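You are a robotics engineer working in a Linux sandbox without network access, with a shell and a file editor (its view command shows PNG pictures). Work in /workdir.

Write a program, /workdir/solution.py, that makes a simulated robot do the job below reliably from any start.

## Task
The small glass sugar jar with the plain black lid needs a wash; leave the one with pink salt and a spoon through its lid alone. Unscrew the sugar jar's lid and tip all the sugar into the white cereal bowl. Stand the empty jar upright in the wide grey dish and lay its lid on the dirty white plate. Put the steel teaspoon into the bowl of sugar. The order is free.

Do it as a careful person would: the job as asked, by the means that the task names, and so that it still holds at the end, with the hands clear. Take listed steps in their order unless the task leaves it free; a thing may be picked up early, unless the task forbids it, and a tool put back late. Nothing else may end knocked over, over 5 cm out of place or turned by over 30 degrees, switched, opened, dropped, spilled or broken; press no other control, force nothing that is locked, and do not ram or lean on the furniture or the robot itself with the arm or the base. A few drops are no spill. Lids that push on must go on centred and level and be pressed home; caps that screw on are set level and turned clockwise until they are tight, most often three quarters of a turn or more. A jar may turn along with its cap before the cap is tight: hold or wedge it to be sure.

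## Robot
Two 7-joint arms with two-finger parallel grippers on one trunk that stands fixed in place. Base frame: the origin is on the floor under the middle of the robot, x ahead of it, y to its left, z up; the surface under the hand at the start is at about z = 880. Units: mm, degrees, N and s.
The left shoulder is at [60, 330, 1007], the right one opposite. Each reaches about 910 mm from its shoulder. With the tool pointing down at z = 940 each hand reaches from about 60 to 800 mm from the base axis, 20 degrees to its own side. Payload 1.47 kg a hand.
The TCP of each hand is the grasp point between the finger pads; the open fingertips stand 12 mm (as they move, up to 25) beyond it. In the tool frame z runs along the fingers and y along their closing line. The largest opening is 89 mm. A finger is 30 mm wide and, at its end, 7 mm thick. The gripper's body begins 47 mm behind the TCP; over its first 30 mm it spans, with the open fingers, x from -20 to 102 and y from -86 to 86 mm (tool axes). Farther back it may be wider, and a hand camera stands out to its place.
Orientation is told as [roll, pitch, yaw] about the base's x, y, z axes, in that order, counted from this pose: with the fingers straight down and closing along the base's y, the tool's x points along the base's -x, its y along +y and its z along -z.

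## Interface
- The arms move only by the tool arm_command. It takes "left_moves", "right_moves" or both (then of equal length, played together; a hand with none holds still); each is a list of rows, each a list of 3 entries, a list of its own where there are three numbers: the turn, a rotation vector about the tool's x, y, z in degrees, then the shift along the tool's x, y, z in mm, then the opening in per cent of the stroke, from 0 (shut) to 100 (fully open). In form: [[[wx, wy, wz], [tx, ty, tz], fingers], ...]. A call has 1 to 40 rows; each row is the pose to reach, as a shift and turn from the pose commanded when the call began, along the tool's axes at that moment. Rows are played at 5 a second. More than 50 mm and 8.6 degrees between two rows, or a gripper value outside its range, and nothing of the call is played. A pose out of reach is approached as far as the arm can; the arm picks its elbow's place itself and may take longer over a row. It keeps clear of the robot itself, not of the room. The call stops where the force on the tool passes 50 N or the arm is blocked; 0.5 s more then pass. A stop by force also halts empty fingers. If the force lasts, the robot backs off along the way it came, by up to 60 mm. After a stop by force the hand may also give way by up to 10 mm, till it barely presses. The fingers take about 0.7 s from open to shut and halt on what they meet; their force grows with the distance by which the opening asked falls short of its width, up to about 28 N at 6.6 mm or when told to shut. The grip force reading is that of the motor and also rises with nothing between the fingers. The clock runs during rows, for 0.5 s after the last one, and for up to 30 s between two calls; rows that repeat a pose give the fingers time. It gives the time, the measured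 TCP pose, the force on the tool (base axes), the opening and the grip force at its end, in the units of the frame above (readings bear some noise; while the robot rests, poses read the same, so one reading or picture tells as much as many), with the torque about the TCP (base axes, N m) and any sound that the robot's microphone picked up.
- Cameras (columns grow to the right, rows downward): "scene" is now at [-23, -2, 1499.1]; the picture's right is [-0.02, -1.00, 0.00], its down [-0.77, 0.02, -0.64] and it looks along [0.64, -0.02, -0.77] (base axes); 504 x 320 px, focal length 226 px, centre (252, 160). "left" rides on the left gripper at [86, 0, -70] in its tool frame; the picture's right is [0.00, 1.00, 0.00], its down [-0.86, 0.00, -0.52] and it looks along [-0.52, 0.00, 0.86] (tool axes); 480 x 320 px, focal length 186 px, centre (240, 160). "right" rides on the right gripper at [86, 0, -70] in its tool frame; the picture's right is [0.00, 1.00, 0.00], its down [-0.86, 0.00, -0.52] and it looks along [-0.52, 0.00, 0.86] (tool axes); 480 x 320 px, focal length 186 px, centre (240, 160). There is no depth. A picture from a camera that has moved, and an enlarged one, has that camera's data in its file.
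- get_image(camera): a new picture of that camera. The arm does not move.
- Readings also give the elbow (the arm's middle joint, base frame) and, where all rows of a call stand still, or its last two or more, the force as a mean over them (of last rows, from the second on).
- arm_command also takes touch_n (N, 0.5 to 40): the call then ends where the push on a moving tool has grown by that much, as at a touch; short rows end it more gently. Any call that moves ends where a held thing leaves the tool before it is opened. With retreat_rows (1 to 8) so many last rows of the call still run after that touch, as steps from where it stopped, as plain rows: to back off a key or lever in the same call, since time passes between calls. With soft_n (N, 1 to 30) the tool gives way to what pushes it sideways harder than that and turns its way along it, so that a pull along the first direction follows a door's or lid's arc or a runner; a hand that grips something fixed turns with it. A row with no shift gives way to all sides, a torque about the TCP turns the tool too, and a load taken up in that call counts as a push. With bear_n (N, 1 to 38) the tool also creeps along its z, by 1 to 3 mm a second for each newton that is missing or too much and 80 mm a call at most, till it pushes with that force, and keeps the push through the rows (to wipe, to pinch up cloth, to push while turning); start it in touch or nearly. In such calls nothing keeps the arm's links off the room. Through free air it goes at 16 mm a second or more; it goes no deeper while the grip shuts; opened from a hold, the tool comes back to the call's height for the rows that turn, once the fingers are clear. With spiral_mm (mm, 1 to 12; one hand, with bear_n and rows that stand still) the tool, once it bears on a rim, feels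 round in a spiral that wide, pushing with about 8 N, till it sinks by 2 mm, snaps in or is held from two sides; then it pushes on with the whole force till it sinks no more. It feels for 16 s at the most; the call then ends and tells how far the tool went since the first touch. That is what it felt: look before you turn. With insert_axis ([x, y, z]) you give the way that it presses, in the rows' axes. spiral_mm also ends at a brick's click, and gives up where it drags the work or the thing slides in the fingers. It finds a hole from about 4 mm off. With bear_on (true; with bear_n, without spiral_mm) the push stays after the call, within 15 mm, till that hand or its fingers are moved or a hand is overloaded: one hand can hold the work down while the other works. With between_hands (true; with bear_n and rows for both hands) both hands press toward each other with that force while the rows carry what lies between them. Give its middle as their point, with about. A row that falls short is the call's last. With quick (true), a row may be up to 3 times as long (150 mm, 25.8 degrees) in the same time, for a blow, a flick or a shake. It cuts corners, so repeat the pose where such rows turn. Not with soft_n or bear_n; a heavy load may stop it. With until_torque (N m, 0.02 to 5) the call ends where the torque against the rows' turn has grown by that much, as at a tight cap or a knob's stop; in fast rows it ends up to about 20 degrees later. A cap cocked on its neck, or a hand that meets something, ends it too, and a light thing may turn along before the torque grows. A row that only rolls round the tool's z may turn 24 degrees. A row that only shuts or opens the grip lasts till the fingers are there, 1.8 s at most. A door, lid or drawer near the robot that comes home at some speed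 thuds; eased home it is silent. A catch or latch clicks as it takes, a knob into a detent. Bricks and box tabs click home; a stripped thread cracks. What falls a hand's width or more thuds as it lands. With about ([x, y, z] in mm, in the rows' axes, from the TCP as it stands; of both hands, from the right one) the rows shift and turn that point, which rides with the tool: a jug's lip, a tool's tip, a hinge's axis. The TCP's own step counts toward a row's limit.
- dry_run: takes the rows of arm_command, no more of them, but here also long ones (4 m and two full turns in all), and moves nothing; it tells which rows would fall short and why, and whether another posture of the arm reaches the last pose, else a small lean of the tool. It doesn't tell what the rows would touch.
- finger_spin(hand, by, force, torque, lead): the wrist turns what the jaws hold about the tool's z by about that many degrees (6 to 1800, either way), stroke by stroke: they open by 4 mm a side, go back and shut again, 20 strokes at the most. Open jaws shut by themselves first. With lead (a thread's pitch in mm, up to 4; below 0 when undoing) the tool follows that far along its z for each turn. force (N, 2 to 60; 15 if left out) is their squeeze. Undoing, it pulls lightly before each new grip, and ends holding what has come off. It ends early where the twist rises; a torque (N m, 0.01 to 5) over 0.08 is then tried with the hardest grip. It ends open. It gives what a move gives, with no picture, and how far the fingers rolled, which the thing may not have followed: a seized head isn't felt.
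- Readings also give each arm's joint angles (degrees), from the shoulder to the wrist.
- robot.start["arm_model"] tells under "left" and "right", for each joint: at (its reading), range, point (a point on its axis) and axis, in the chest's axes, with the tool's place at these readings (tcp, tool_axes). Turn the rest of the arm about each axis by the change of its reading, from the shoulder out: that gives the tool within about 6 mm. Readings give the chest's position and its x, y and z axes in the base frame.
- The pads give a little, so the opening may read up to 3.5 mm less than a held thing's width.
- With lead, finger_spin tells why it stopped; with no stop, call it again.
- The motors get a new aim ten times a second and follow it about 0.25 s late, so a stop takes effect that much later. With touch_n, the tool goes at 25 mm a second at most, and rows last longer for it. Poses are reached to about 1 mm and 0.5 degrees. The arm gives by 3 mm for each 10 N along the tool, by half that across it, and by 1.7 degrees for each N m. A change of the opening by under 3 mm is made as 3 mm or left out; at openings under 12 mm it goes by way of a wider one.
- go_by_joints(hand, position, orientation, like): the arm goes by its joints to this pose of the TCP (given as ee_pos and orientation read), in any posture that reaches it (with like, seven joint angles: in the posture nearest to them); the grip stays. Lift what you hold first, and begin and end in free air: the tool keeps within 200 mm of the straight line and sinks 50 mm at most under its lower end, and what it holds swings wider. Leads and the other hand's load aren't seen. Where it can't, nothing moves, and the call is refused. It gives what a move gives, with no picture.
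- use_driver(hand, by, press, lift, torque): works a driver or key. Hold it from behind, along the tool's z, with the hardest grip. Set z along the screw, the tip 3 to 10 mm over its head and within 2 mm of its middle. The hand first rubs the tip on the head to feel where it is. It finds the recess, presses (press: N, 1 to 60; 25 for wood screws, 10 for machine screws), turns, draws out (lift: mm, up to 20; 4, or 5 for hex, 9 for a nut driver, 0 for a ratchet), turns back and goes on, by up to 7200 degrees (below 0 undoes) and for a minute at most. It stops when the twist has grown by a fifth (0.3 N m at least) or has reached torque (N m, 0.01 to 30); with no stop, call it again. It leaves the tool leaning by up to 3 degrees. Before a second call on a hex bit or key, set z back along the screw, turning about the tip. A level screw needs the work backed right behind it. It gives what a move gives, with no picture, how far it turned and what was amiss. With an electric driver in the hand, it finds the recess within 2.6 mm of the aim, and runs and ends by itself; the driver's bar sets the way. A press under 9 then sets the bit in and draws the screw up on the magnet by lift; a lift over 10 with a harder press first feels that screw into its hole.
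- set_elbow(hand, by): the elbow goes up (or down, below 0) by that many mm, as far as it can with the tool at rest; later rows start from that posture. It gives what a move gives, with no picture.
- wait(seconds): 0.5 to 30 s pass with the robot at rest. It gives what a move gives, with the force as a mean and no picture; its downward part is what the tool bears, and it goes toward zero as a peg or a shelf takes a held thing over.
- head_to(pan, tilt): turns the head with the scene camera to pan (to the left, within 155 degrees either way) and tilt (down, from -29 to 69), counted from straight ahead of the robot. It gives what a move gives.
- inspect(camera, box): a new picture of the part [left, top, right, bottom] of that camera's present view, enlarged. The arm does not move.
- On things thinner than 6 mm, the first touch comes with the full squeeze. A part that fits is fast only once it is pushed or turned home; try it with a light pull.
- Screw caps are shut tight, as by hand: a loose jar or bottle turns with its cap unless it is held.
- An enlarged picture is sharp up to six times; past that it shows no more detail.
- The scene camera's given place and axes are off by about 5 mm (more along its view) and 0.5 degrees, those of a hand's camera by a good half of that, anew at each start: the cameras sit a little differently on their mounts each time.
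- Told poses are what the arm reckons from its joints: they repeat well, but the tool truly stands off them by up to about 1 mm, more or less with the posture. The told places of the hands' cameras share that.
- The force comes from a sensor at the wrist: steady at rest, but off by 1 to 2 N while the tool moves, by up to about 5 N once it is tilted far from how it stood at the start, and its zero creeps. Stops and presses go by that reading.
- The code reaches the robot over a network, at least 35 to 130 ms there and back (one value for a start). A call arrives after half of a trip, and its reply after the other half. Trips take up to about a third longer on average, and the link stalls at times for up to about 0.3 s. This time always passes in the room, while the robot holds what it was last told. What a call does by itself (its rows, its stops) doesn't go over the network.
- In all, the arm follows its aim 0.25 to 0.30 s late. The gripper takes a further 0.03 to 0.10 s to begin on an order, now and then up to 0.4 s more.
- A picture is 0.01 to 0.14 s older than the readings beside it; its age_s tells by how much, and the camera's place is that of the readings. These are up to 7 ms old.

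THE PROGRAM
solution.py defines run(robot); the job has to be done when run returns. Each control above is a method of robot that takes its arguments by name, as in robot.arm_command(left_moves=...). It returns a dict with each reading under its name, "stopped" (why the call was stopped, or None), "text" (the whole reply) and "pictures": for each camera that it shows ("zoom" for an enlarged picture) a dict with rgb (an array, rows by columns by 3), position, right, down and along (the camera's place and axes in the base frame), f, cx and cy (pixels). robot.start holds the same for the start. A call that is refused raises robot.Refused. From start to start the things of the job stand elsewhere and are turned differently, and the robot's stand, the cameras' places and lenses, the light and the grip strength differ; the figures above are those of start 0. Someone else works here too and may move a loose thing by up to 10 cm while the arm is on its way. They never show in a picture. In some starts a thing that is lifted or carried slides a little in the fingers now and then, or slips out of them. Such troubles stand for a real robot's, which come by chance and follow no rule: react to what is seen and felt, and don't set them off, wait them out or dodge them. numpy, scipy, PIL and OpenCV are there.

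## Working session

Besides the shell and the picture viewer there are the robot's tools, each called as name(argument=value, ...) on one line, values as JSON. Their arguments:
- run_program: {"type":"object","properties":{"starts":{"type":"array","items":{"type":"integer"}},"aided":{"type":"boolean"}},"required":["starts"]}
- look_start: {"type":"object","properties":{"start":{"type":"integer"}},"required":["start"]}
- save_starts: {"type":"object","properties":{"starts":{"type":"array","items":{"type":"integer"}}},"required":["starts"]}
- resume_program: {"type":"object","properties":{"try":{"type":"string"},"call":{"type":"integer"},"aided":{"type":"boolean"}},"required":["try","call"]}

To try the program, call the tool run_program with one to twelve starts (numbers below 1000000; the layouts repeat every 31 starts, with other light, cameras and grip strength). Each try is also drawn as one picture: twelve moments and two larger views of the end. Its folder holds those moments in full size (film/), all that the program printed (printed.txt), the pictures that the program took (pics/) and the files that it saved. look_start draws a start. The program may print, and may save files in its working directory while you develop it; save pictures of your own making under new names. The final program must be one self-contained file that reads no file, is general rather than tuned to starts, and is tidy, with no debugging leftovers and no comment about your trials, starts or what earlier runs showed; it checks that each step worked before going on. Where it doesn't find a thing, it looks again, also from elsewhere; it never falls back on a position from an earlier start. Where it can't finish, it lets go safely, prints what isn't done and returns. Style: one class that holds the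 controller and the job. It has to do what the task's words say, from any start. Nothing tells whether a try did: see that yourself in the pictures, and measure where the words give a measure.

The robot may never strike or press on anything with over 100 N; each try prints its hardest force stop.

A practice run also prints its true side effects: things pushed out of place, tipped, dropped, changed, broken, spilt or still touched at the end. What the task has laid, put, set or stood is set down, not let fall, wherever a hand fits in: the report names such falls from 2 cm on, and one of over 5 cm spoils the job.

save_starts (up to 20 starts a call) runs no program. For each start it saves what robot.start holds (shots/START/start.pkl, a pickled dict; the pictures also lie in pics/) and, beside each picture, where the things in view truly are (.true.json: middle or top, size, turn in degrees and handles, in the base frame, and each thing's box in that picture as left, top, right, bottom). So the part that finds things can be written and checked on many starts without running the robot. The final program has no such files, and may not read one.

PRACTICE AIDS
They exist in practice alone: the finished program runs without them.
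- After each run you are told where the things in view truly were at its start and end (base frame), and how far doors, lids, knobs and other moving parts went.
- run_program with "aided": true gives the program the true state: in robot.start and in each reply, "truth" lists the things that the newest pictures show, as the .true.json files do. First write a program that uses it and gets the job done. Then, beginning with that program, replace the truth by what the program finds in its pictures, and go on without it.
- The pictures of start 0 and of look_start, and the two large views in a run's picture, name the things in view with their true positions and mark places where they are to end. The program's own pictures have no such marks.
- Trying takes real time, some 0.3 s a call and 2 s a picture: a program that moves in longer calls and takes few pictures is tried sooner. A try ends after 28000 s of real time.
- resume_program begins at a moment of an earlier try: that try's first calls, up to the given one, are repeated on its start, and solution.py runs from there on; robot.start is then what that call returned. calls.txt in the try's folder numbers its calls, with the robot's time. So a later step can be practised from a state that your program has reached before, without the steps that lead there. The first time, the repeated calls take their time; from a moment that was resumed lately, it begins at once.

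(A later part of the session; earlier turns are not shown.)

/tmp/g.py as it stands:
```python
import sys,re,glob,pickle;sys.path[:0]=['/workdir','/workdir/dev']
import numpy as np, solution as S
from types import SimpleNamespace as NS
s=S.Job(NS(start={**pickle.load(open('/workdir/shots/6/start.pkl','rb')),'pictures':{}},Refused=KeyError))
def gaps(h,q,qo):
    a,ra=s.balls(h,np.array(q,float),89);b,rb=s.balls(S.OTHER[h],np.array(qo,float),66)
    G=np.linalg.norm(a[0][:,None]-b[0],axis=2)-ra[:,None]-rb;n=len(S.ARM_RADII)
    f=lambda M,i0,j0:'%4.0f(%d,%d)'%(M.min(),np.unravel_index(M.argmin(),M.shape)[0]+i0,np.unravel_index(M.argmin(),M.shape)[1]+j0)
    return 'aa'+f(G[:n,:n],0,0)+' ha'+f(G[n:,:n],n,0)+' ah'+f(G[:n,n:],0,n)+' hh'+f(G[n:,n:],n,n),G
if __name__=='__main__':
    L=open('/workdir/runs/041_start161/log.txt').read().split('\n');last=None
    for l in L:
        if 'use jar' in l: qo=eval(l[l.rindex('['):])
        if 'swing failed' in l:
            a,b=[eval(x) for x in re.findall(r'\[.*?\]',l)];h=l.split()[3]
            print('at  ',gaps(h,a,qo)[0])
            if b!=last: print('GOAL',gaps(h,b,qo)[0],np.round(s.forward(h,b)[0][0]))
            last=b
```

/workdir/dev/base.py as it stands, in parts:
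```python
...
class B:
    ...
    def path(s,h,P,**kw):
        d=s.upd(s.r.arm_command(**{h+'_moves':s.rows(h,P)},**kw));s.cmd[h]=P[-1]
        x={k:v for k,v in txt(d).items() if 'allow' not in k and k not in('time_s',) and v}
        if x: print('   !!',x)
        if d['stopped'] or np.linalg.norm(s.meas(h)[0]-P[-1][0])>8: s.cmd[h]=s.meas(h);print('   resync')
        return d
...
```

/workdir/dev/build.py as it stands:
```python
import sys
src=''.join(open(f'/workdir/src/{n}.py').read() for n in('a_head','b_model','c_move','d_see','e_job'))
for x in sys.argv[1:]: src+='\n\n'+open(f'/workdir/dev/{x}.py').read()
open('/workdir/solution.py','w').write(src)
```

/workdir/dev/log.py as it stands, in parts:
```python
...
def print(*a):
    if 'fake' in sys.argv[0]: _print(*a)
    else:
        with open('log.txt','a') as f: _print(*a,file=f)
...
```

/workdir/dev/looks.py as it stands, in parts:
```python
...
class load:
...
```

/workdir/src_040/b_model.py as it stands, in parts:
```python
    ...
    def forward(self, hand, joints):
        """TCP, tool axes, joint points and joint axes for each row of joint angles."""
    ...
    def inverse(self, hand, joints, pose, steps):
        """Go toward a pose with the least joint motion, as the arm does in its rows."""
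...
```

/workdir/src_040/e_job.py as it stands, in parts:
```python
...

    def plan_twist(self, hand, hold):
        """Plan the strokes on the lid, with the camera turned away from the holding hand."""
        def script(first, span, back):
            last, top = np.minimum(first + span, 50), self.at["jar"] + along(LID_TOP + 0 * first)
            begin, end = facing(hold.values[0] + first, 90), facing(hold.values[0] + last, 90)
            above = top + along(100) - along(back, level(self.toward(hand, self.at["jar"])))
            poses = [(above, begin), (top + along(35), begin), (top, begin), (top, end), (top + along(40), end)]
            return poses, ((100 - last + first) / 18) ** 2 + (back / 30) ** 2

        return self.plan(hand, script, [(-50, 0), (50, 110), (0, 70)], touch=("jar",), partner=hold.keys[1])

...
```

```bash
cd /workdir && cat > /tmp/g2.py <<'EOF'
import sys;sys.path[:0]=['/tmp']
from g import *
out=[]
for f in sorted(glob.glob('/workdir/runs/0[234]*/log.txt')):
    L=open(f).read().split('\n');prev=None
    for l in L:
        if 'plan plan_' in l: prev=l.split()[1]
        if 'use jar' in l: qo=eval(l[l.rindex('['):])
        if 'use None' in l and prev=='plan_twist':
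            h='left' if '/l' in l else 'right';q=np.array([eval(l[l.rindex('['):])],float)
            t,T=s.forward(h,q)[:2];q0=s.inverse(h,q,(t+(0,0,65),T),8)[0];q2=s.inverse(h,q,(t-(0,0,35),T),8)[0]
            txt,G=gaps(h,q0,qo);n=11
            out.append((min(G[:n,:n].min(),G[n:,:n].min(),G[:n,n:].min()),G[:n,:n].min(),G[n:,n:].min(),f.split('/')[3],txt,gaps(h,q2,qo)[0]))
print(len(out))
for o in sorted(out)[:10]: print(*o[3:])
print('aa');[print(*o[3:5]) for o in sorted(out,key=lambda o:o[1])[:5]]
print('hh');[print(*o[3:5]) for o in sorted(out,key=lambda o:o[2])[:5]]
EOF
python /tmp/g2.py
```

```text
72
026_start99 aa  82(0,5) ha  48(27,3) ah 170(10,22) hh  29(24,18) aa  51(0,3) ha  74(22,5) ah 128(0,18) hh  13(24,11)
031_start136 aa  92(0,5) ha  56(27,3) ah 212(7,22) hh  21(24,18) aa  44(0,3) ha  94(15,3) ah 119(0,18) hh   2(24,11)
038_start149 aa  89(0,5) ha  57(27,4) ah 163(10,22) hh  42(24,18) aa  53(0,3) ha  67(22,5) ah 134(0,18) hh  18(16,18)
026_start83 aa  94(0,5) ha  61(27,3) ah 142(10,22) hh  32(24,18) aa  43(0,3) ha  94(15,3) ah 124(0,18) hh  12(24,11)
031_start138 aa  83(0,5) ha  62(27,3) ah 204(7,22) hh  26(24,18) aa  44(0,3) ha  97(15,3) ah 126(0,18) hh  10(24,11)
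030_start130 aa  87(0,5) ha  64(27,3) ah 176(10,22) hh  24(24,18) aa  53(0,3) ha  88(15,3) ah 122(0,18) hh  10(24,11)
038_start153 aa  67(7,2) ha 132(26,1) ah 128(7,22) hh  21(24,18) aa  82(3,2) ha 118(27,0) ah 115(0,18) hh   1(24,11)
038_start147 aa 133(0,3) ha  69(27,3) ah 223(0,18) hh  14(24,18) aa  73(0,3) ha 104(27,2) ah 124(0,18) hh  -4(11,18)
026_start84 aa 104(0,5) ha  69(27,3) ah 212(10,22) hh  31(24,18) aa  57(0,3) ha 104(15,3) ah 127(0,18) hh  15(24,11)
030_start126 aa 123(3,3) ha  78(27,3) ah 164(10,22) hh  29(24,18) aa  67(0,3) ha 105(27,3) ah 121(0,18) hh  11(24,11)
aa
038_start153 aa  67(7,2) ha 132(26,1) ah 128(7,22) hh  21(24,18)
026_start99 aa  82(0,5) ha  48(27,3) ah 170(10,22) hh  29(24,18)
031_start138 aa  83(0,5) ha  62(27,3) ah 204(7,22) hh  26(24,18)
030_start130 aa  87(0,5) ha  64(27,3) ah 176(10,22) hh  24(24,18)
038_start149 aa  89(0,5) ha  57(27,4) ah 163(10,22) hh  42(24,18)
hh
031_start156 aa 212(0,3) ha 135(25,0) ah 223(0,18) hh   6(24,18)
030_start125 aa 191(4,5) ha 139(24,0) ah 234(0,18) hh  10(24,18)
038_start147 aa 133(0,3) ha  69(27,3) ah 223(0,18) hh  14(24,18)
026_start89 aa 238(0,0) ha 140(24,0) ah 224(0,18) hh  16(24,18)
022_start1 aa 165(0,3) ha 114(27,3) ah 222(0,18) hh  16(24,18)
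```

```bash
cd /workdir && cat > /tmp/g3.py <<'EOF'
import sys;sys.path[:0]=['/tmp']
from g import *
d=pickle.load(open('/workdir/runs/041_start161/looks.pkl','rb'))
for p in d['pics']:
    if 55<p['state']['time_s']<63: print(p['state']['time_s'],p['state']['right_joint angles'],p['state']['right_elbow']);qo=p['state']['right_joint angles']
L=open('/workdir/runs/041_start161/log.txt').read().split('\n');last=None
for l in L:
    if 'swing failed' in l:
        a,b=[eval(x) for x in re.findall(r'\[.*?\]',l)];h=l.split()[3]
        if b!=last: print('GOAL',b,gaps(h,b,qo)[0],'at',a)
        last=b
print(s.forward('right',qo)[2][0].round())
EOF
python /tmp/g3.py; sed -n 52,58p runs/041_start161/calls.txt
```

```text
56.1 [26.6, 8.7, 59.9, 122.5, -54.3, 121.5, 144.7] [101.9, -258.0, 1292.9]
56.1 [26.6, 8.7, 59.9, 122.5, -54.3, 121.5, 144.7] [101.9, -258.0, 1292.9]
56.1 [26.6, 8.7, 59.9, 122.5, -54.3, 121.5, 144.7] [101.9, -258.0, 1292.9]
57.6 [25.3, 10.3, 58.0, 127.3, -55.5, 116.9, 148.6] [112.9, -255.9, 1290.0]
58.9 [24.3, 13.1, 55.6, 131.3, -57.7, 113.2, 153.0] [129.0, -250.9, 1286.1]
60.2 [23.9, 17.2, 52.5, 134.1, -60.8, 110.4, 157.5] [149.9, -244.0, 1277.0]
GOAL [6.6, 48.8, 96.2, 74.9, -50.6, 104.5, 21.7] aa  76(0,5) ha  64(27,4) ah 166(10,22) hh  45(24,18) at [-37.7, 6.1, 66.4, 71.6, -6.6, 95.6, -1.8]
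GOAL [6.0, 40.1, 86.6, 76.0, -40.6, 98.5, 15.9] aa  70(0,5) ha  62(27,4) ah 172(10,22) hh  44(24,18) at [-11.9, 18.3, 74.7, 76.2, -42.6, 85.6, 25.0]
GOAL [10.6, 61.5, 110.2, 73.4, -65.8, 115.3, 26.9] aa  83(0,5) ha  63(27,4) ah 154(10,22) hh  44(24,18) at [-3.3, 45.1, 94.3, 63.2, -62.7, 90.5, 20.1]
GOAL [16.1, 71.2, 122.2, 72.5, -79.0, 125.3, 29.3] aa  72(7,1) ha  62(27,4) ah 134(9,22) hh  44(24,18) at [-5.8, 48.9, 105.5, 70.8, -79.3, 89.3, 15.2]
GOAL [7.4, 32.9, 77.3, 76.9, -32.1, 94.3, 6.6] aa  64(0,5) ha  58(27,4) ah 176(10,22) hh  40(24,18) at [-21.7, 32.5, 96.1, 77.4, -53.9, 81.6, 16.6]
GOAL [21.3, 78.1, 132.1, 72.6, -89.9, 133.5, 32.3] aa  50(7,1) ha  64(27,4) ah 111(7,22) hh  45(24,18) at [-20.1, 44.8, 121.0, 71.5, -93.3, 126.1, 17.3]
GOAL [-8.3, 59.8, 129.2, 74.2, -89.0, 121.7, 44.5] aa 184(7,1) ha 200(27,3) ah 179(10,22) hh 216(24,18) at [-15.2, 51.9, 120.6, 74.5, -76.7, 112.3, 43.6]
[[  60. -330. 1007.]
 [  60. -330. 1007.]
 [ 139. -295. 1287.]
 [ 150. -245. 1278.]
 [ 164.   22. 1049.]
 [ 164.   22. 1049.]
 [ 239.  -24.  963.]]
52 62.8 s arm_command
53 65.4 s go_by_joints
54 66.7 s go_by_joints
55 68.4 s go_by_joints
56 70.5 s go_by_joints
57 71.7 s go_by_joints
58 73.7 s go_by_joints
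```

View /workdir/runs/041_start161/film/03_91s.png

```text
The path /workdir/runs/041_start161/film/03_91s.png does not exist. Please provide a valid path.
```

```bash
cd /workdir && python dev/build.py && diff solution.py final_040.py && echo same && wc -l solution.py
```

```text
same
1292 solution.py
```

```bash
cd /workdir && sed -n 1,520p solution.py
```

```text
"""Empty the sugar jar into the cereal bowl, then put jar, lid and teaspoon in their places.

One hand holds the jar from the side while the other unscrews the lid from above. Every move is
first rehearsed on a model of the arms. Lengths are in mm and angles in degrees.
"""
from collections import Counter
from contextlib import suppress
from functools import partial
from types import SimpleNamespace

import cv2
import numpy as np
from scipy import ndimage
from scipy.spatial.transform import Rotation

HANDS = ("left", "right")
CAMERAS = ("scene", *HANDS)
OTHER = {"left": "right", "right": "left"}
SIDE = {"left": 1, "right": -1}
UP = np.array([0.0, 0.0, 1.0])
TOOL_DOWN = np.diag([-1.0, 1.0, -1.0])
COUNTER = 880.0
STROKE = 89.0

# Round things: radius of the floor, radius and height of the rim, height of the floor.
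SHAPES = {
    "bowl": (40, 75, 68, 9),
    "dish": (50, 115, 45, 6),
    "plate": (60, 100, 20, 6),
    "jar": (0, 34, 111, 111),
    "lid": (0, 34, 20, 20),
}
# How round things look: the radius and height of their outlines, then by how much they are darker and
# cooler than what is around them (too little, enough, not yet too much, too much).
LOOKS = {
    "bowl": ([(74, 68)], (-1.2, -0.8, 0.15, 0.5), (-0.02, 0.05, 0.3, 0.45)),
    "dish": ([(114, 46)], (-0.1, 0.15, 1.1, 1.6), (-0.02, 0.05, 0.3, 0.45)),
    "plate": ([(99, 20)], (-1.0, -0.7, 0.05, 0.3), (-0.02, 0.05, 0.3, 0.45)),
    "jar": ([(31.5, 108)], (0.4, 1.2, 8, 9), None),
    "lid": ([(31.5, 17)], (0.4, 1.2, 8, 9), None),
    "open jar": ([(33, 84), (33, 6)], None, None),
}
HEADINGS = np.arange(0.0, 360, 6)
CELL = 2.5
# The least score of a find: near where the thing was, and anywhere else.
FOUND, SURE = 0.42, 0.5
# Doubt about a place: after a close look, when the thing may have shifted, and when it has fallen.
CLOSE, MOVED, LOST = 7.0, 15.0, 80.0
CLUTTER_HEIGHT = 260.0
# Wall cupboards may hang so far out from a shoulder and so high over the counter.
CUPBOARDS = (540.0, 630.0)

JAR_WIDTH, JAR_HEIGHT, LID_TOP = 66.0, 105.0, 111.0
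LID_GRIP = 19.0
THREAD_PITCH = 3.0
SPOON_OPENING = 30.0

# Side grips on the jar (pitch of the hand, height over the foot). The low one leaves room for the
# other hand on the lid; the high one keeps the hand over the rims of bowl and dish.
LOW_GRIP, HIGH_GRIP = (10.0, 56.0), (18.0, 76.0)
CARRY_GRIPS = (HIGH_GRIP, (40.0, 76.0))
JAR_DEPTH = 4.0
LIFT = 22.0
# A jar that slides down in the fingers ends up hanging by its neck.
SLIDE, NECK_GRIP, NECK_WIDTH = 28.0, 108.0, 57.0

# The robot as balls (x, y, z, radius). Those of a finger count y from its pad.
FINGER_BALLS = np.array([(9, 4, 12, 7), (-9, 4, 12, 7), (0, 9, -12, 15), (0, 22, -42, 16), (0, 30, -62, 15)], float)
HAND_BALLS = np.array([(3, 27, -72, 27), (3, -27, -72, 27), (0, 14, -110, 39), (0, -14, -110, 39), (0, 0, -150, 45),
                       (-44, 0, -97, 18), (-44, 0, -113, 18), (93, 0, -85, 23), (62, 0, -108, 17),
                       (0, 0, -195, 41), (0, 0, -240, 42), (0, 0, -270, 42)], float)
# Those of the forearm have their share of its length from the wrist, and their shift along the wrist's hinge.
FOREARM_BALLS = np.array([(0, -15, 50), (0, 62, 50), (0.2, 62, 46), (0.4, 25, 58),
                          (0.6, 0, 52), (0.8, 0, 54), (1, 0, 58)])
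ARM_RADII = np.r_[FOREARM_BALLS[:, 2], 70, 62, 62, 62]
TRUNK_BALLS = np.array([(-70, 0, z, 85) for z in range(950, 1451, 100)] + [(-40, 0, 1500, 100)], float)
JOINT_LOW = np.array([-155, -45, -155, 38, -155, -77, -155], float)
JOINT_HIGH = np.array([155, 100, 155, 160, 155, 138, 155], float)
USUAL_JOINTS = (-60, -40, -110, 50, -130, -70, -130), (60, 80, 110, 140, 130, 110, 130)

# Costs of a plan: one that needs no bettering, and the worst that is still followed.
GOOD, BEARABLE = 12.0, 45.0
# How often to look round and go on, to meet the same trouble, and to pour, before giving up.
ROUNDS, REPEATS, POURS = 20, 6, 3


def turn(vector):
    """Rotation matrices of rotation vectors."""
    return Rotation.from_rotvec(vector, degrees=True).as_matrix()


def turn_between(start, end):
    """Rotation vectors, in base axes, that take one orientation to the other."""
    step = end @ np.swapaxes(start, -1, -2)
    sine = (step[..., [2, 0, 1], [1, 2, 0]] - step[..., [1, 2, 0], [2, 0, 1]]) / 2
    size = np.linalg.norm(sine, axis=-1, keepdims=True) + 1e-12
    cosine = (np.trace(step, axis1=-2, axis2=-1)[..., None] - 1) / 2
    return sine / size * np.degrees(np.arctan2(size, cosine))


def along(length, direction=UP):
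    """Vectors of the given lengths in a direction."""
    return np.asarray(length, float)[..., None] * direction


def level(heading):
    """Horizontal unit vectors."""
    angle = np.radians(heading)
    return np.stack([np.cos(angle), np.sin(angle), np.zeros_like(angle)], -1)


def bearing(vector):
    """Heading of vectors, seen from above."""
    return np.degrees(np.arctan2(vector[..., 1], vector[..., 0]))


def facing(heading, pitch, roll=0.0):
    """Tool orientation with the fingers along a heading, pitched down, and the camera on top."""
    return (turn(along(heading)) @ turn(along(pitch - 90, np.array([0, 1, 0]))) @ TOOL_DOWN
            @ turn(along(180 + roll)))


def apart(one, other):
    """Horizontal distance."""
    return np.linalg.norm((one - other)[..., :2], axis=-1)


def square(span, cell=CELL):
    """A level grid of offsets that reaches so far to each side."""
    steps = np.arange(-(span // cell), span // cell + 1) * cell
    return np.dstack(np.meshgrid(steps, steps, 0.0, indexing="ij"))


def between(start, end, step, angle):
    """Poses that lead straight from one pose to another in steps no larger than given."""
    shift, spin = end[0] - start[0], turn_between(start[1], end[1])
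    count = int(np.ceil(max(np.linalg.norm(shift, axis=-1).max() / step,
                            np.linalg.norm(spin, axis=-1).max() / angle, 1)))
    return [(start[0] + shift * k / count, turn(spin * k / count) @ start[1]) for k in range(1, count + 1)]


def cheapest(options):
    """The option with the least cost."""
    return min(options, key=lambda option: option.cost)


class Job:
    """Controls both arms and does the job. A step that goes wrong raises RuntimeError."""

    def __init__(self, robot):
        self.robot = robot
        self.mishaps = (RuntimeError, robot.Refused)
        self.state = dict(robot.start)
        self.random = np.random.default_rng(0)
        self.arms = {hand: self.arm_model(hand) for hand in HANDS}
        self.aim = {hand: self.pose(hand) for hand in HANDS}
        self.opening = {hand: STROKE for hand in HANDS}
        self.held = {hand: None for hand in HANDS}
        self.ahead = robot.start["head pan, tilt"][0]
        self.middle = along(COUNTER) + 540 * level(self.ahead)
        self.at, self.doubt = {}, {}
        self.refused, self.bumps, self.fallen = [], [], set()
        self.spoon_heading = 0.0
        self.clutter = self.gaps = self.spots = self.came_from = None
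        self.opened = self.poured = self.dipped = False
        self.pours = 0
        self.first_views = [self.view(picture, camera) for camera, picture in robot.start["pictures"].items()]

    # ------------------------------------------------------------------ model of the arms

    def arm_model(self, hand):
        """The joints of an arm in the base frame, as they stand at the model's zero."""
        model = self.state["arm_model"][hand]
        axes, chest = np.array(self.state["chest axes"]).T, np.array(self.state["chest position"])
        spin = np.array(model["axis"]) @ axes.T
        spin /= np.linalg.norm(spin, axis=1, keepdims=True)
        return SimpleNamespace(zero=np.array(model["at"]), range=np.array(model["range"]), axes=spin,
                               points=np.array(model["point"]) @ axes.T + chest,
                               cross=np.array([np.cross(np.eye(3), axis) for axis in spin]),
                               tcp=axes @ model["tcp"] + chest, tool=axes @ np.array(model["tool_axes"]).T)

    def forward(self, hand, joints):
        """TCP, tool axes, joint points and joint axes for each row of joint angles."""
        arm = self.arms[hand]
        angles = np.radians(np.atleast_2d(joints) - arm.zero)[..., None, None]
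        spin, shift = np.tile(np.eye(3), (len(angles), 1, 1)), 0.0
        points, axes = np.empty((2, len(angles), 7, 3))
        for j, cross in enumerate(arm.cross):
            points[:, j], axes[:, j] = spin @ arm.points[j] + shift, spin @ arm.axes[j]
            spin = spin @ (np.eye(3) + np.sin(angles[:, j]) * cross + (1 - np.cos(angles[:, j])) * (cross @ cross))
            shift = points[:, j] - spin @ arm.points[j]
        return spin @ arm.tcp + shift, spin @ arm.tool, points, axes

    def inverse(self, hand, joints, pose, steps):
        """Go toward a pose with the least joint motion, as the arm does in its rows."""
        limits = self.arms[hand].range
        for _ in range(steps):
            tcp, tool, points, axes = self.forward(hand, joints)
            error = np.c_[pose[0] - tcp, 250 * np.radians(turn_between(tool, pose[1]))]
            jacobian = np.concatenate([np.cross(axes, tcp[:, None] - points), 250 * axes], 2)
            normal = jacobian.transpose(0, 2, 1) @ jacobian + 150 * np.eye(6)
            change = np.degrees(jacobian @ np.linalg.solve(normal, error[..., None]))[..., 0]
            change /= np.maximum(1, np.abs(change).max(1, keepdims=True) / 25)
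            joints = np.clip(joints + change, limits[:, 0] + 3, limits[:, 1] - 3)
        return joints

    def balls(self, hand, joints, opening, load=None):
        """Centres and radii of the balls that stand for arm, hand, fingers and load, in that order."""
        tcp, tool, points, axes = self.forward(hand, joints)
        finger = FINGER_BALLS + (0, opening / 2, 0, 0)
        local = np.vstack([HAND_BALLS, finger, finger * (1, -1, 1, 1)] + ([load.balls] if load else []))
        shoulder, upper, elbow, wrist = (points[:, j] for j in (0, 2, 3, 5))
        forearm = axes[:, 4] * np.sum(axes[:, 4] * (wrist - elbow), 1, keepdims=True)
        arm = [wrist - share * forearm + SIDE[hand] * aside * axes[:, 5] for share, aside, _ in FOREARM_BALLS] + [elbow]
        arm += [shoulder + share * (upper - shoulder) for share in (0.9, 0.6, 0.3)]
        centres = np.concatenate([np.stack(arm, 1), tcp[:, None] + local[:, :3] @ tool.transpose(0, 2, 1)], 1)
        return centres, np.r_[ARM_RADII, local[:, 3]]

    def crowding(self, hand, joints, opening, load=None, touch=(), partner=None, margin=10):
        """Cost of postures: for joints near their limits and for coming near things or the robot.

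        touch names what the fingers are meant to come near. partner is the posture that the other
        arm will have, if not its present one.
        """
        centres, radii = self.balls(hand, joints, opening, load)
        index = np.arange(len(radii))
        in_arm, in_fingers = index < len(ARM_RADII), index >= len(ARM_RADII) + len(HAND_BALLS)
        margin = np.maximum(margin, 18 * in_arm)
        height = centres[..., 2] - COUNTER

        def squeeze(gap, name=None):
            depth = np.maximum(0, 1 - (gap - radii) / margin)
            return 20 * np.sum(depth ** 2 * ~(in_fingers & (name in touch)), 1)

        cost = np.sum((np.maximum(0, np.maximum(JOINT_LOW - joints, joints - JOINT_HIGH)) / 3) ** 2, -1)
        cost = cost + squeeze(height, "counter")
        cost += squeeze(np.maximum(CUPBOARDS[0] - apart(centres, self.arms[hand].points[0]), CUPBOARDS[1] - height))
        for bump in self.bumps:
            cost += np.minimum(squeeze(np.linalg.norm(centres - bump, axis=-1) - 40), 0.5 * BEARABLE)
        for name, place in self.at.items():
            if name in SHAPES and not (load and name == load.name):
                floor, rim, top, bottom = SHAPES[name]
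                out, over = apart(centres, place), centres[..., 2] - place[2]
                share = np.clip((out - floor) / (rim - floor), 0, 1)
                wall = (over - bottom - (top - bottom) * share) * np.cos(np.arctan2(top - bottom, rim - floor))
                edge = np.hypot(out - rim, np.maximum(0, over - top))
                cost += squeeze(np.where((out < rim) & (over < top + rim - out), np.minimum(wall, edge), edge), name)
        room = self.room(centres)
        cost += np.minimum(0.3 * squeeze(room), 0.5 * BEARABLE)
        cost += 2 * np.clip(1 - (room - radii)[:, ~in_fingers].min(1) / 50, 0, 1) ** 2

        other = OTHER[hand]
        others, sizes = self.balls(other, self.joints(other) if partner is None else partner, STROKE)
        bases = [(*self.arms[side].points[0] - along(drop), 72) for side in HANDS for drop in (0, 100)]
        body = np.vstack([np.c_[others[0], sizes], TRUNK_BALLS, bases])
        gaps = np.sqrt(np.maximum(0, np.sum(centres ** 2, -1)[..., None] - 2 * centres @ body[:, :3].T
                                  + np.sum(body[:, :3] ** 2, -1))) - body[:, 3]
        gaps[:, len(ARM_RADII) - 3:len(ARM_RADII), -len(bases):] = np.inf
        gaps[:, ~in_arm, :len(ARM_RADII)] -= 30
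        gaps[:, ~in_arm, len(ARM_RADII):len(sizes)] += 25
        return cost + squeeze(gaps.min(2) - 25)

    def plan(self, hand, script, ranges, touch=(), opening=STROKE, near=None, load=None, partner=None):
        """Search for the values of a script, and the posture, with which the arm best follows it.

        script(*values) gives key poses and a cost of its own. The arm comes from the posture near.
        With a load, the way there is planned too: low over the counter, so that little can happen
        if the load slips. The plan has a cost, the values, the posture at each key pose, and the
        functions way() and poses(), which give the poses for things as they then stand.
        """
        near = self.joints(hand) if near is None else near
        origin = [part[0] for part in self.forward(hand, near)[:2]]

        def course(*values):
            if load is None:
                poses, cost = script(*values)
                return [], poses, cost
            poses, cost = script(*values[:-2])
            rise, bend = values[-2:]
            return self.way(origin, poses[0], rise, bend), poses, cost + (rise / 50) ** 2 + (bend / 100) ** 2

        low, high = np.array(ranges + ([(0, 140), (-160, 160)] if load else []), float).T
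        count, best = 900, None
        values = self.random.uniform(low, high, (count, len(low)))
        if load:
            joints = near + self.random.normal(size=(count, 7)) * self.random.uniform(0, 50, (count, 1))
        else:
            joints = self.random.uniform(*USUAL_JOINTS, (count, 7))
            joints[:, 0] -= SIDE[hand] * self.toward(hand, script(*values.T)[0][0][0])
            joints[:60] = near
        for spread in (0.5, 0.25, 0.1, 0):
            way, poses, cost = course(*values.T)
            path = way + poses
            joints = self.inverse(hand, joints, path[0], 16 if best is None else 6)
            cost = cost + np.sum(((joints - near) / (40 if load else 100)) ** 2, 1)
            cost += np.sum((joints[:, ::2] / 150) ** 2, 1)
            cost += GOOD * np.exp(-(joints[:, 1] / 4) ** 2)  # With the upper arm upright, the posture is ambiguous.
            keys, worst = [], 0.0
            for index, (last, key) in enumerate(zip(path[:1] + path, path)):
                for pose in between(last, key, 40, 22):
                    before, joints = joints, self.inverse(hand, joints, pose, 2)
                    tcp, tool = self.forward(hand, joints)[:2]
                    miss = np.linalg.norm(np.c_[tcp - pose[0], 4 * turn_between(tool, pose[1])], axis=1)
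                    jerk = np.maximum(0, np.abs(joints - before).max(1) - 28)
                    rising, arrived = load and index < 2, index > len(way)
                    crowd = 0 if rising else self.crowding(hand, joints, opening, load, touch * arrived, partner)
                    worst = np.maximum(worst, crowd + np.maximum(0, miss - 2) ** 2 + (jerk / 3) ** 2)
                keys.append(joints)
            cost += worst
            for other_hand, posture in self.refused:
                cost += 2 * BEARABLE * (other_hand == hand) * (np.abs(keys - posture).max(2).min(0) < 12)
            order = np.argsort(cost)[:20]
            if best is None or cost[order[0]] < best.cost:
                best = SimpleNamespace(hand=hand, cost=cost[order[0]], values=values[order[0]], first=keys[0][order[0]],
                                       keys=[key[order[0]] for key in keys[len(way):]])
            parents = np.repeat(order, 10)
            joints = keys[0][parents] + spread * 60 * self.random.normal(size=(len(parents), 7))
            values = values[parents] + spread * (high - low) / 4 * self.random.normal(size=(len(parents), len(low)))
            values = np.clip(values, low, high)
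        best.way, best.poses = (lambda: course(*best.values)[0]), (lambda: course(*best.values)[1])
        return best

    @staticmethod
    def way(start, end, rise, bend):
        """Poses on the way from start to end: it first rises by so many mm, then bends aside by so many.

        The top of the rise comes twice, so that the lagging arm does not cut that corner.
        """
        begin = start[0] + along(rise)
        finish = end[0] + along(np.maximum(0, begin[..., 2] - end[0][..., 2]))
        aside = level(bearing(finish - begin) + 90)
        middle = (begin + finish) / 2 + along(bend * np.minimum(1, apart(begin, finish) / 200), aside)
        halfway = turn(turn_between(start[1], end[1]) / 2) @ start[1]
        return [tuple(start), (begin, start[1]), (begin, start[1]), (middle, halfway), (finish, end[1])]

    def route(self, hand, goal):
        """Postures that lead to the goal through free air: over all clutter, except near the route's two ends."""
        start, shares = self.joints(hand), np.linspace(0, 1, 7)[1:, None]
        feet, radii = self.balls(hand, np.array([start, goal]), STROKE)

        def cost(vias):
            ends = np.concatenate([np.tile(start, (len(vias), 1, 1)), vias, np.tile(goal, (len(vias), 1, 1))], 1)
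            legs = np.diff(ends, axis=1)
            joints = (ends[:, :-1, None] + shares * legs[:, :, None]).reshape(-1, 7)
            centres = self.balls(hand, joints, STROKE)[0]
            ramps = np.min([foot[:, 2] + 0.7 * (apart(centres, foot) - 60) for foot in feet], 0)
            dip = np.max(np.minimum(ramps, COUNTER + CLUTTER_HEIGHT + radii) - centres[..., 2], 1, initial=0)
            each = self.crowding(hand, joints, self.opening[hand], margin=30) + (dip / 8) ** 2
            return each.reshape(len(vias), -1).mean(1) + np.sum(legs ** 2, (1, 2)) / 4000

        vias = start + np.array([[1 / 3], [2 / 3]]) * (goal - start)
        if self.held[hand] or cost(vias[None])[0] < 0.5 + np.sum((goal - start) ** 2) / 12000:
            return [goal]
        for spread in (35, 30, 25, 20, 15, 12, 10, 8, 6, 4):
            trials = vias + spread * (self.random.normal(size=(120, 1, 7)) + 0.6 * self.random.normal(size=(120, 2, 7)))
            trials = np.concatenate([vias[None], np.clip(trials, JOINT_LOW, JOINT_HIGH)])
            vias = trials[np.argmin(cost(trials))]
        return [*vias, goal]

    # ------------------------------------------------------------------ moving

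    def note(self, reply):
        """Keep the readings of a reply."""
        self.state.update(reply)
        return reply

    def pose(self, hand):
        """The measured TCP and tool axes."""
        tool = Rotation.from_euler("xyz", self.state[f"{hand}_orientation"], degrees=True).as_matrix() @ TOOL_DOWN
        return np.array(self.state[f"{hand}_ee_pos"]), tool

    def joints(self, hand):
        return np.array(self.state[f"{hand}_joint angles"])

    def force(self, hand):
        return np.array(self.state[f"{hand}_ft_force"])

    def upper_first(self):
        """The hands in the order in which they can leave without getting in each other's way."""
        return sorted(HANDS, key=lambda hand: -self.pose(hand)[0][2])

    def off_posture(self, hand, goal):
        """How far the arm's parts are from where they would be in a posture."""
        centres = self.balls(hand, np.array([self.joints(hand), goal]), STROKE)[0]
        return np.linalg.norm(centres[0] - centres[1], axis=1).max()

    def travel(self, hand, goal):
        """Go to a posture by the joints, in steps short enough to keep to the route. Says if it got there."""
        for _ in range(3):
            if self.off_posture(hand, goal) < 20 or all(self.swing(hand, via) for via in self.route(hand, goal)):
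                return True
        return False

    def steps(self, hand, goal):
        """Postures on the straight line to the goal, the present one first.

        The robot takes another posture, or none, for a step in which the wrist sinks much more than the TCP.
        """
        start = self.joints(hand)
        least = int(np.abs(goal - start).max() // (15 if self.held[hand] else 45)) + 1
        for count in range(least, 6 * least):
            postures = np.linspace(start, goal, count + 1)
            tcp, _, points, _ = self.forward(hand, postures)
            if np.max(np.minimum(0, np.diff(tcp[:, 2])) - np.diff(points[:, 5, 2])) < 45:
                break
        return postures

    def swing(self, hand, goal, retreat=True):
        """Go straight through joint space, and a step back after a bump. Says if it got there."""
        postures = self.steps(hand, goal)
        for last, joints in zip(postures, postures[1:]):
            tcp, tool = (part[0] for part in self.forward(hand, joints)[:2])
            angles = Rotation.from_matrix(tool @ TOOL_DOWN).as_euler("xyz", degrees=True)
            try:
                reply = self.note(self.robot.go_by_joints(hand=hand, position=tcp.tolist(), orientation=angles.tolist(),
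                                                          like=joints.tolist()))
            except self.robot.Refused:
                return False
            self.settle(hand, (tcp, tool), reply)
            if reply["stopped"]:
                self.bumps.append(self.pose(hand)[0])
                if retreat:
                    self.swing(hand, last, retreat=False)
                raise RuntimeError(f"the {hand} arm was stopped on its way")
            if self.off_posture(hand, joints) > 50:
                return False
        return True

    def settle(self, hand, target, reply):
        """Keep track of the commanded pose, from which rows count, and of what the hand holds."""
        tcp, tool = self.pose(hand)
        short = np.linalg.norm(tcp - target[0]) > 8 or np.linalg.norm(turn_between(tool, target[1])) > 4
        self.aim[hand] = (tcp, tool) if reply["stopped"] or short else target
        if self.held[hand] and self.state[f"{hand}_width"] < self.held[hand].width - 5:
            self.lose_hold(hand)
        return short

    def lose_hold(self, hand):
        """The fingers have closed further than they should: take note of what became of their load."""
        held, width = self.held[hand], self.note(self.robot.wait(seconds=1))[f"{hand}_width"]
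        if held.name == "jar" and width > NECK_WIDTH - 5:
            self.held[hand] = self.jar_load((held.grip[0], NECK_GRIP), NECK_WIDTH)
            raise RuntimeError(f"the jar slid down in the {hand} hand")
        self.held[hand] = None
        self.fallen.add(held.name)
        self.at[held.name], self.doubt[held.name] = np.r_[self.pose(hand)[0][:2], COUNTER], LOST
        raise RuntimeError(f"the {held.name} slipped out of the {hand} hand")

    def rows(self, hand, poses):
        """Poses in the base frame as the argument of arm_command or dry_run."""
        (origin, axes), last, rows = self.aim[hand], 0.0, []
        for tcp, tool in poses:
            spin = turn_between(axes, tool) @ axes
            last = spin if np.linalg.norm(spin - last) < 180 else spin * (1 - 360 / np.linalg.norm(spin))
            rows.append([last.tolist(), ((tcp - origin) @ axes).tolist(), 100 * self.opening[hand] / STROKE])
        return {f"{hand}_moves": rows}

    def in_reach(self, hand, poses):
        """Ask the robot whether it could follow these poses."""
        path = [pose for last, key in zip([self.aim[hand]] + poses, poses) for pose in between(last, key, 150, 45)]
        return not any("fall short" in key for key in self.robot.dry_run(**self.rows(hand, path[:40])))

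    def move(self, hand, *poses, step=20, angle=7, touch=None):
        """Go straight from pose to pose. With touch (N) the move may end early: says if it did."""
        path = [pose for last, key in zip((self.aim[hand],) + poses, poses) for pose in between(last, key, step, angle)]
        options = {"touch_n": touch} if touch else {}
        for first in range(0, len(path), 40):
            part = path[first:first + 40]
            reply = self.note(self.robot.arm_command(**self.rows(hand, part), **options))
            short = self.settle(hand, part[-1], reply)
            if reply["stopped"] and touch:
                return True
            if reply["stopped"] or short:
                self.refused.append((hand, self.joints(hand)))
                raise RuntimeError(f"the {hand} hand fell short: {reply['stopped'] or 'out of reach'}")
        return False

    def shift(self, hand, offset, **options):
        """Move without turning."""
        return self.move(hand, (self.aim[hand][0] + offset, self.aim[hand][1]), **options)

    def fingers(self, hand, opening):
        """Drive the fingers to an opening and give the width at which they halt."""
        self.opening[hand] = opening
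        self.settle(hand, self.aim[hand], self.note(self.robot.arm_command(**self.rows(hand, [self.aim[hand]]))))
        return self.state[f"{hand}_width"]

    def grip(self, hand, name, least, most):
        """Shut the fingers on a thing, which must then be between least and most wide. Gives its width."""
        width = self.fingers(hand, 0.0)
        if not least < width < most:
            raise RuntimeError(f"the {hand} hand missed the {name}")
        return width

    def release(self, hand, opening=STROKE):
        """Open the fingers and let go of what they hold."""
        self.held[hand] = None
        self.fingers(hand, opening)

    def park(self, hand):
        """Take a hand high up and out of the way on its own side, with its camera turned to the work."""
        if not self.travel(hand, np.array([-68 - 0.6 * SIDE[hand] * self.ahead, -15, 0, 92, 66, 128, -95])):
            raise RuntimeError(f"the {hand} arm could not get out of the way")

    def overhead_posture(self, hand, aside):
        """The hand high over the work and looking down, so many degrees toward its own side."""
        return np.array([-SIDE[hand] * self.toward(hand, self.middle) - aside, -35, 0, 108, 0, 57, 0])

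    # ------------------------------------------------------------------ seeing

    def view(self, picture, camera):
        """A picture as layers: lightness, warmth, bare counter and nearness of the robot's own parts."""
        position, axes = np.array(picture["position"]), np.array([picture[key] for key in ("right", "down", "along")])
        red, green, blue = np.log(picture["rgb"].astype(np.float32) + 8).transpose(2, 0, 1)
        rows, columns = np.mgrid[2:red.shape[0]:4, 2:red.shape[1]:4]
        rays = np.dstack([columns - picture["cx"], rows - picture["cy"], np.full(rows.shape, picture["f"])]) @ axes
        rays /= np.linalg.norm(rays, axis=2, keepdims=True)
        nearness = np.zeros(rows.shape, np.float32)
        for hand in HANDS:
            centres, radii = self.balls(hand, self.joints(hand), self.state[f"{hand}_width"], self.held[hand])
```

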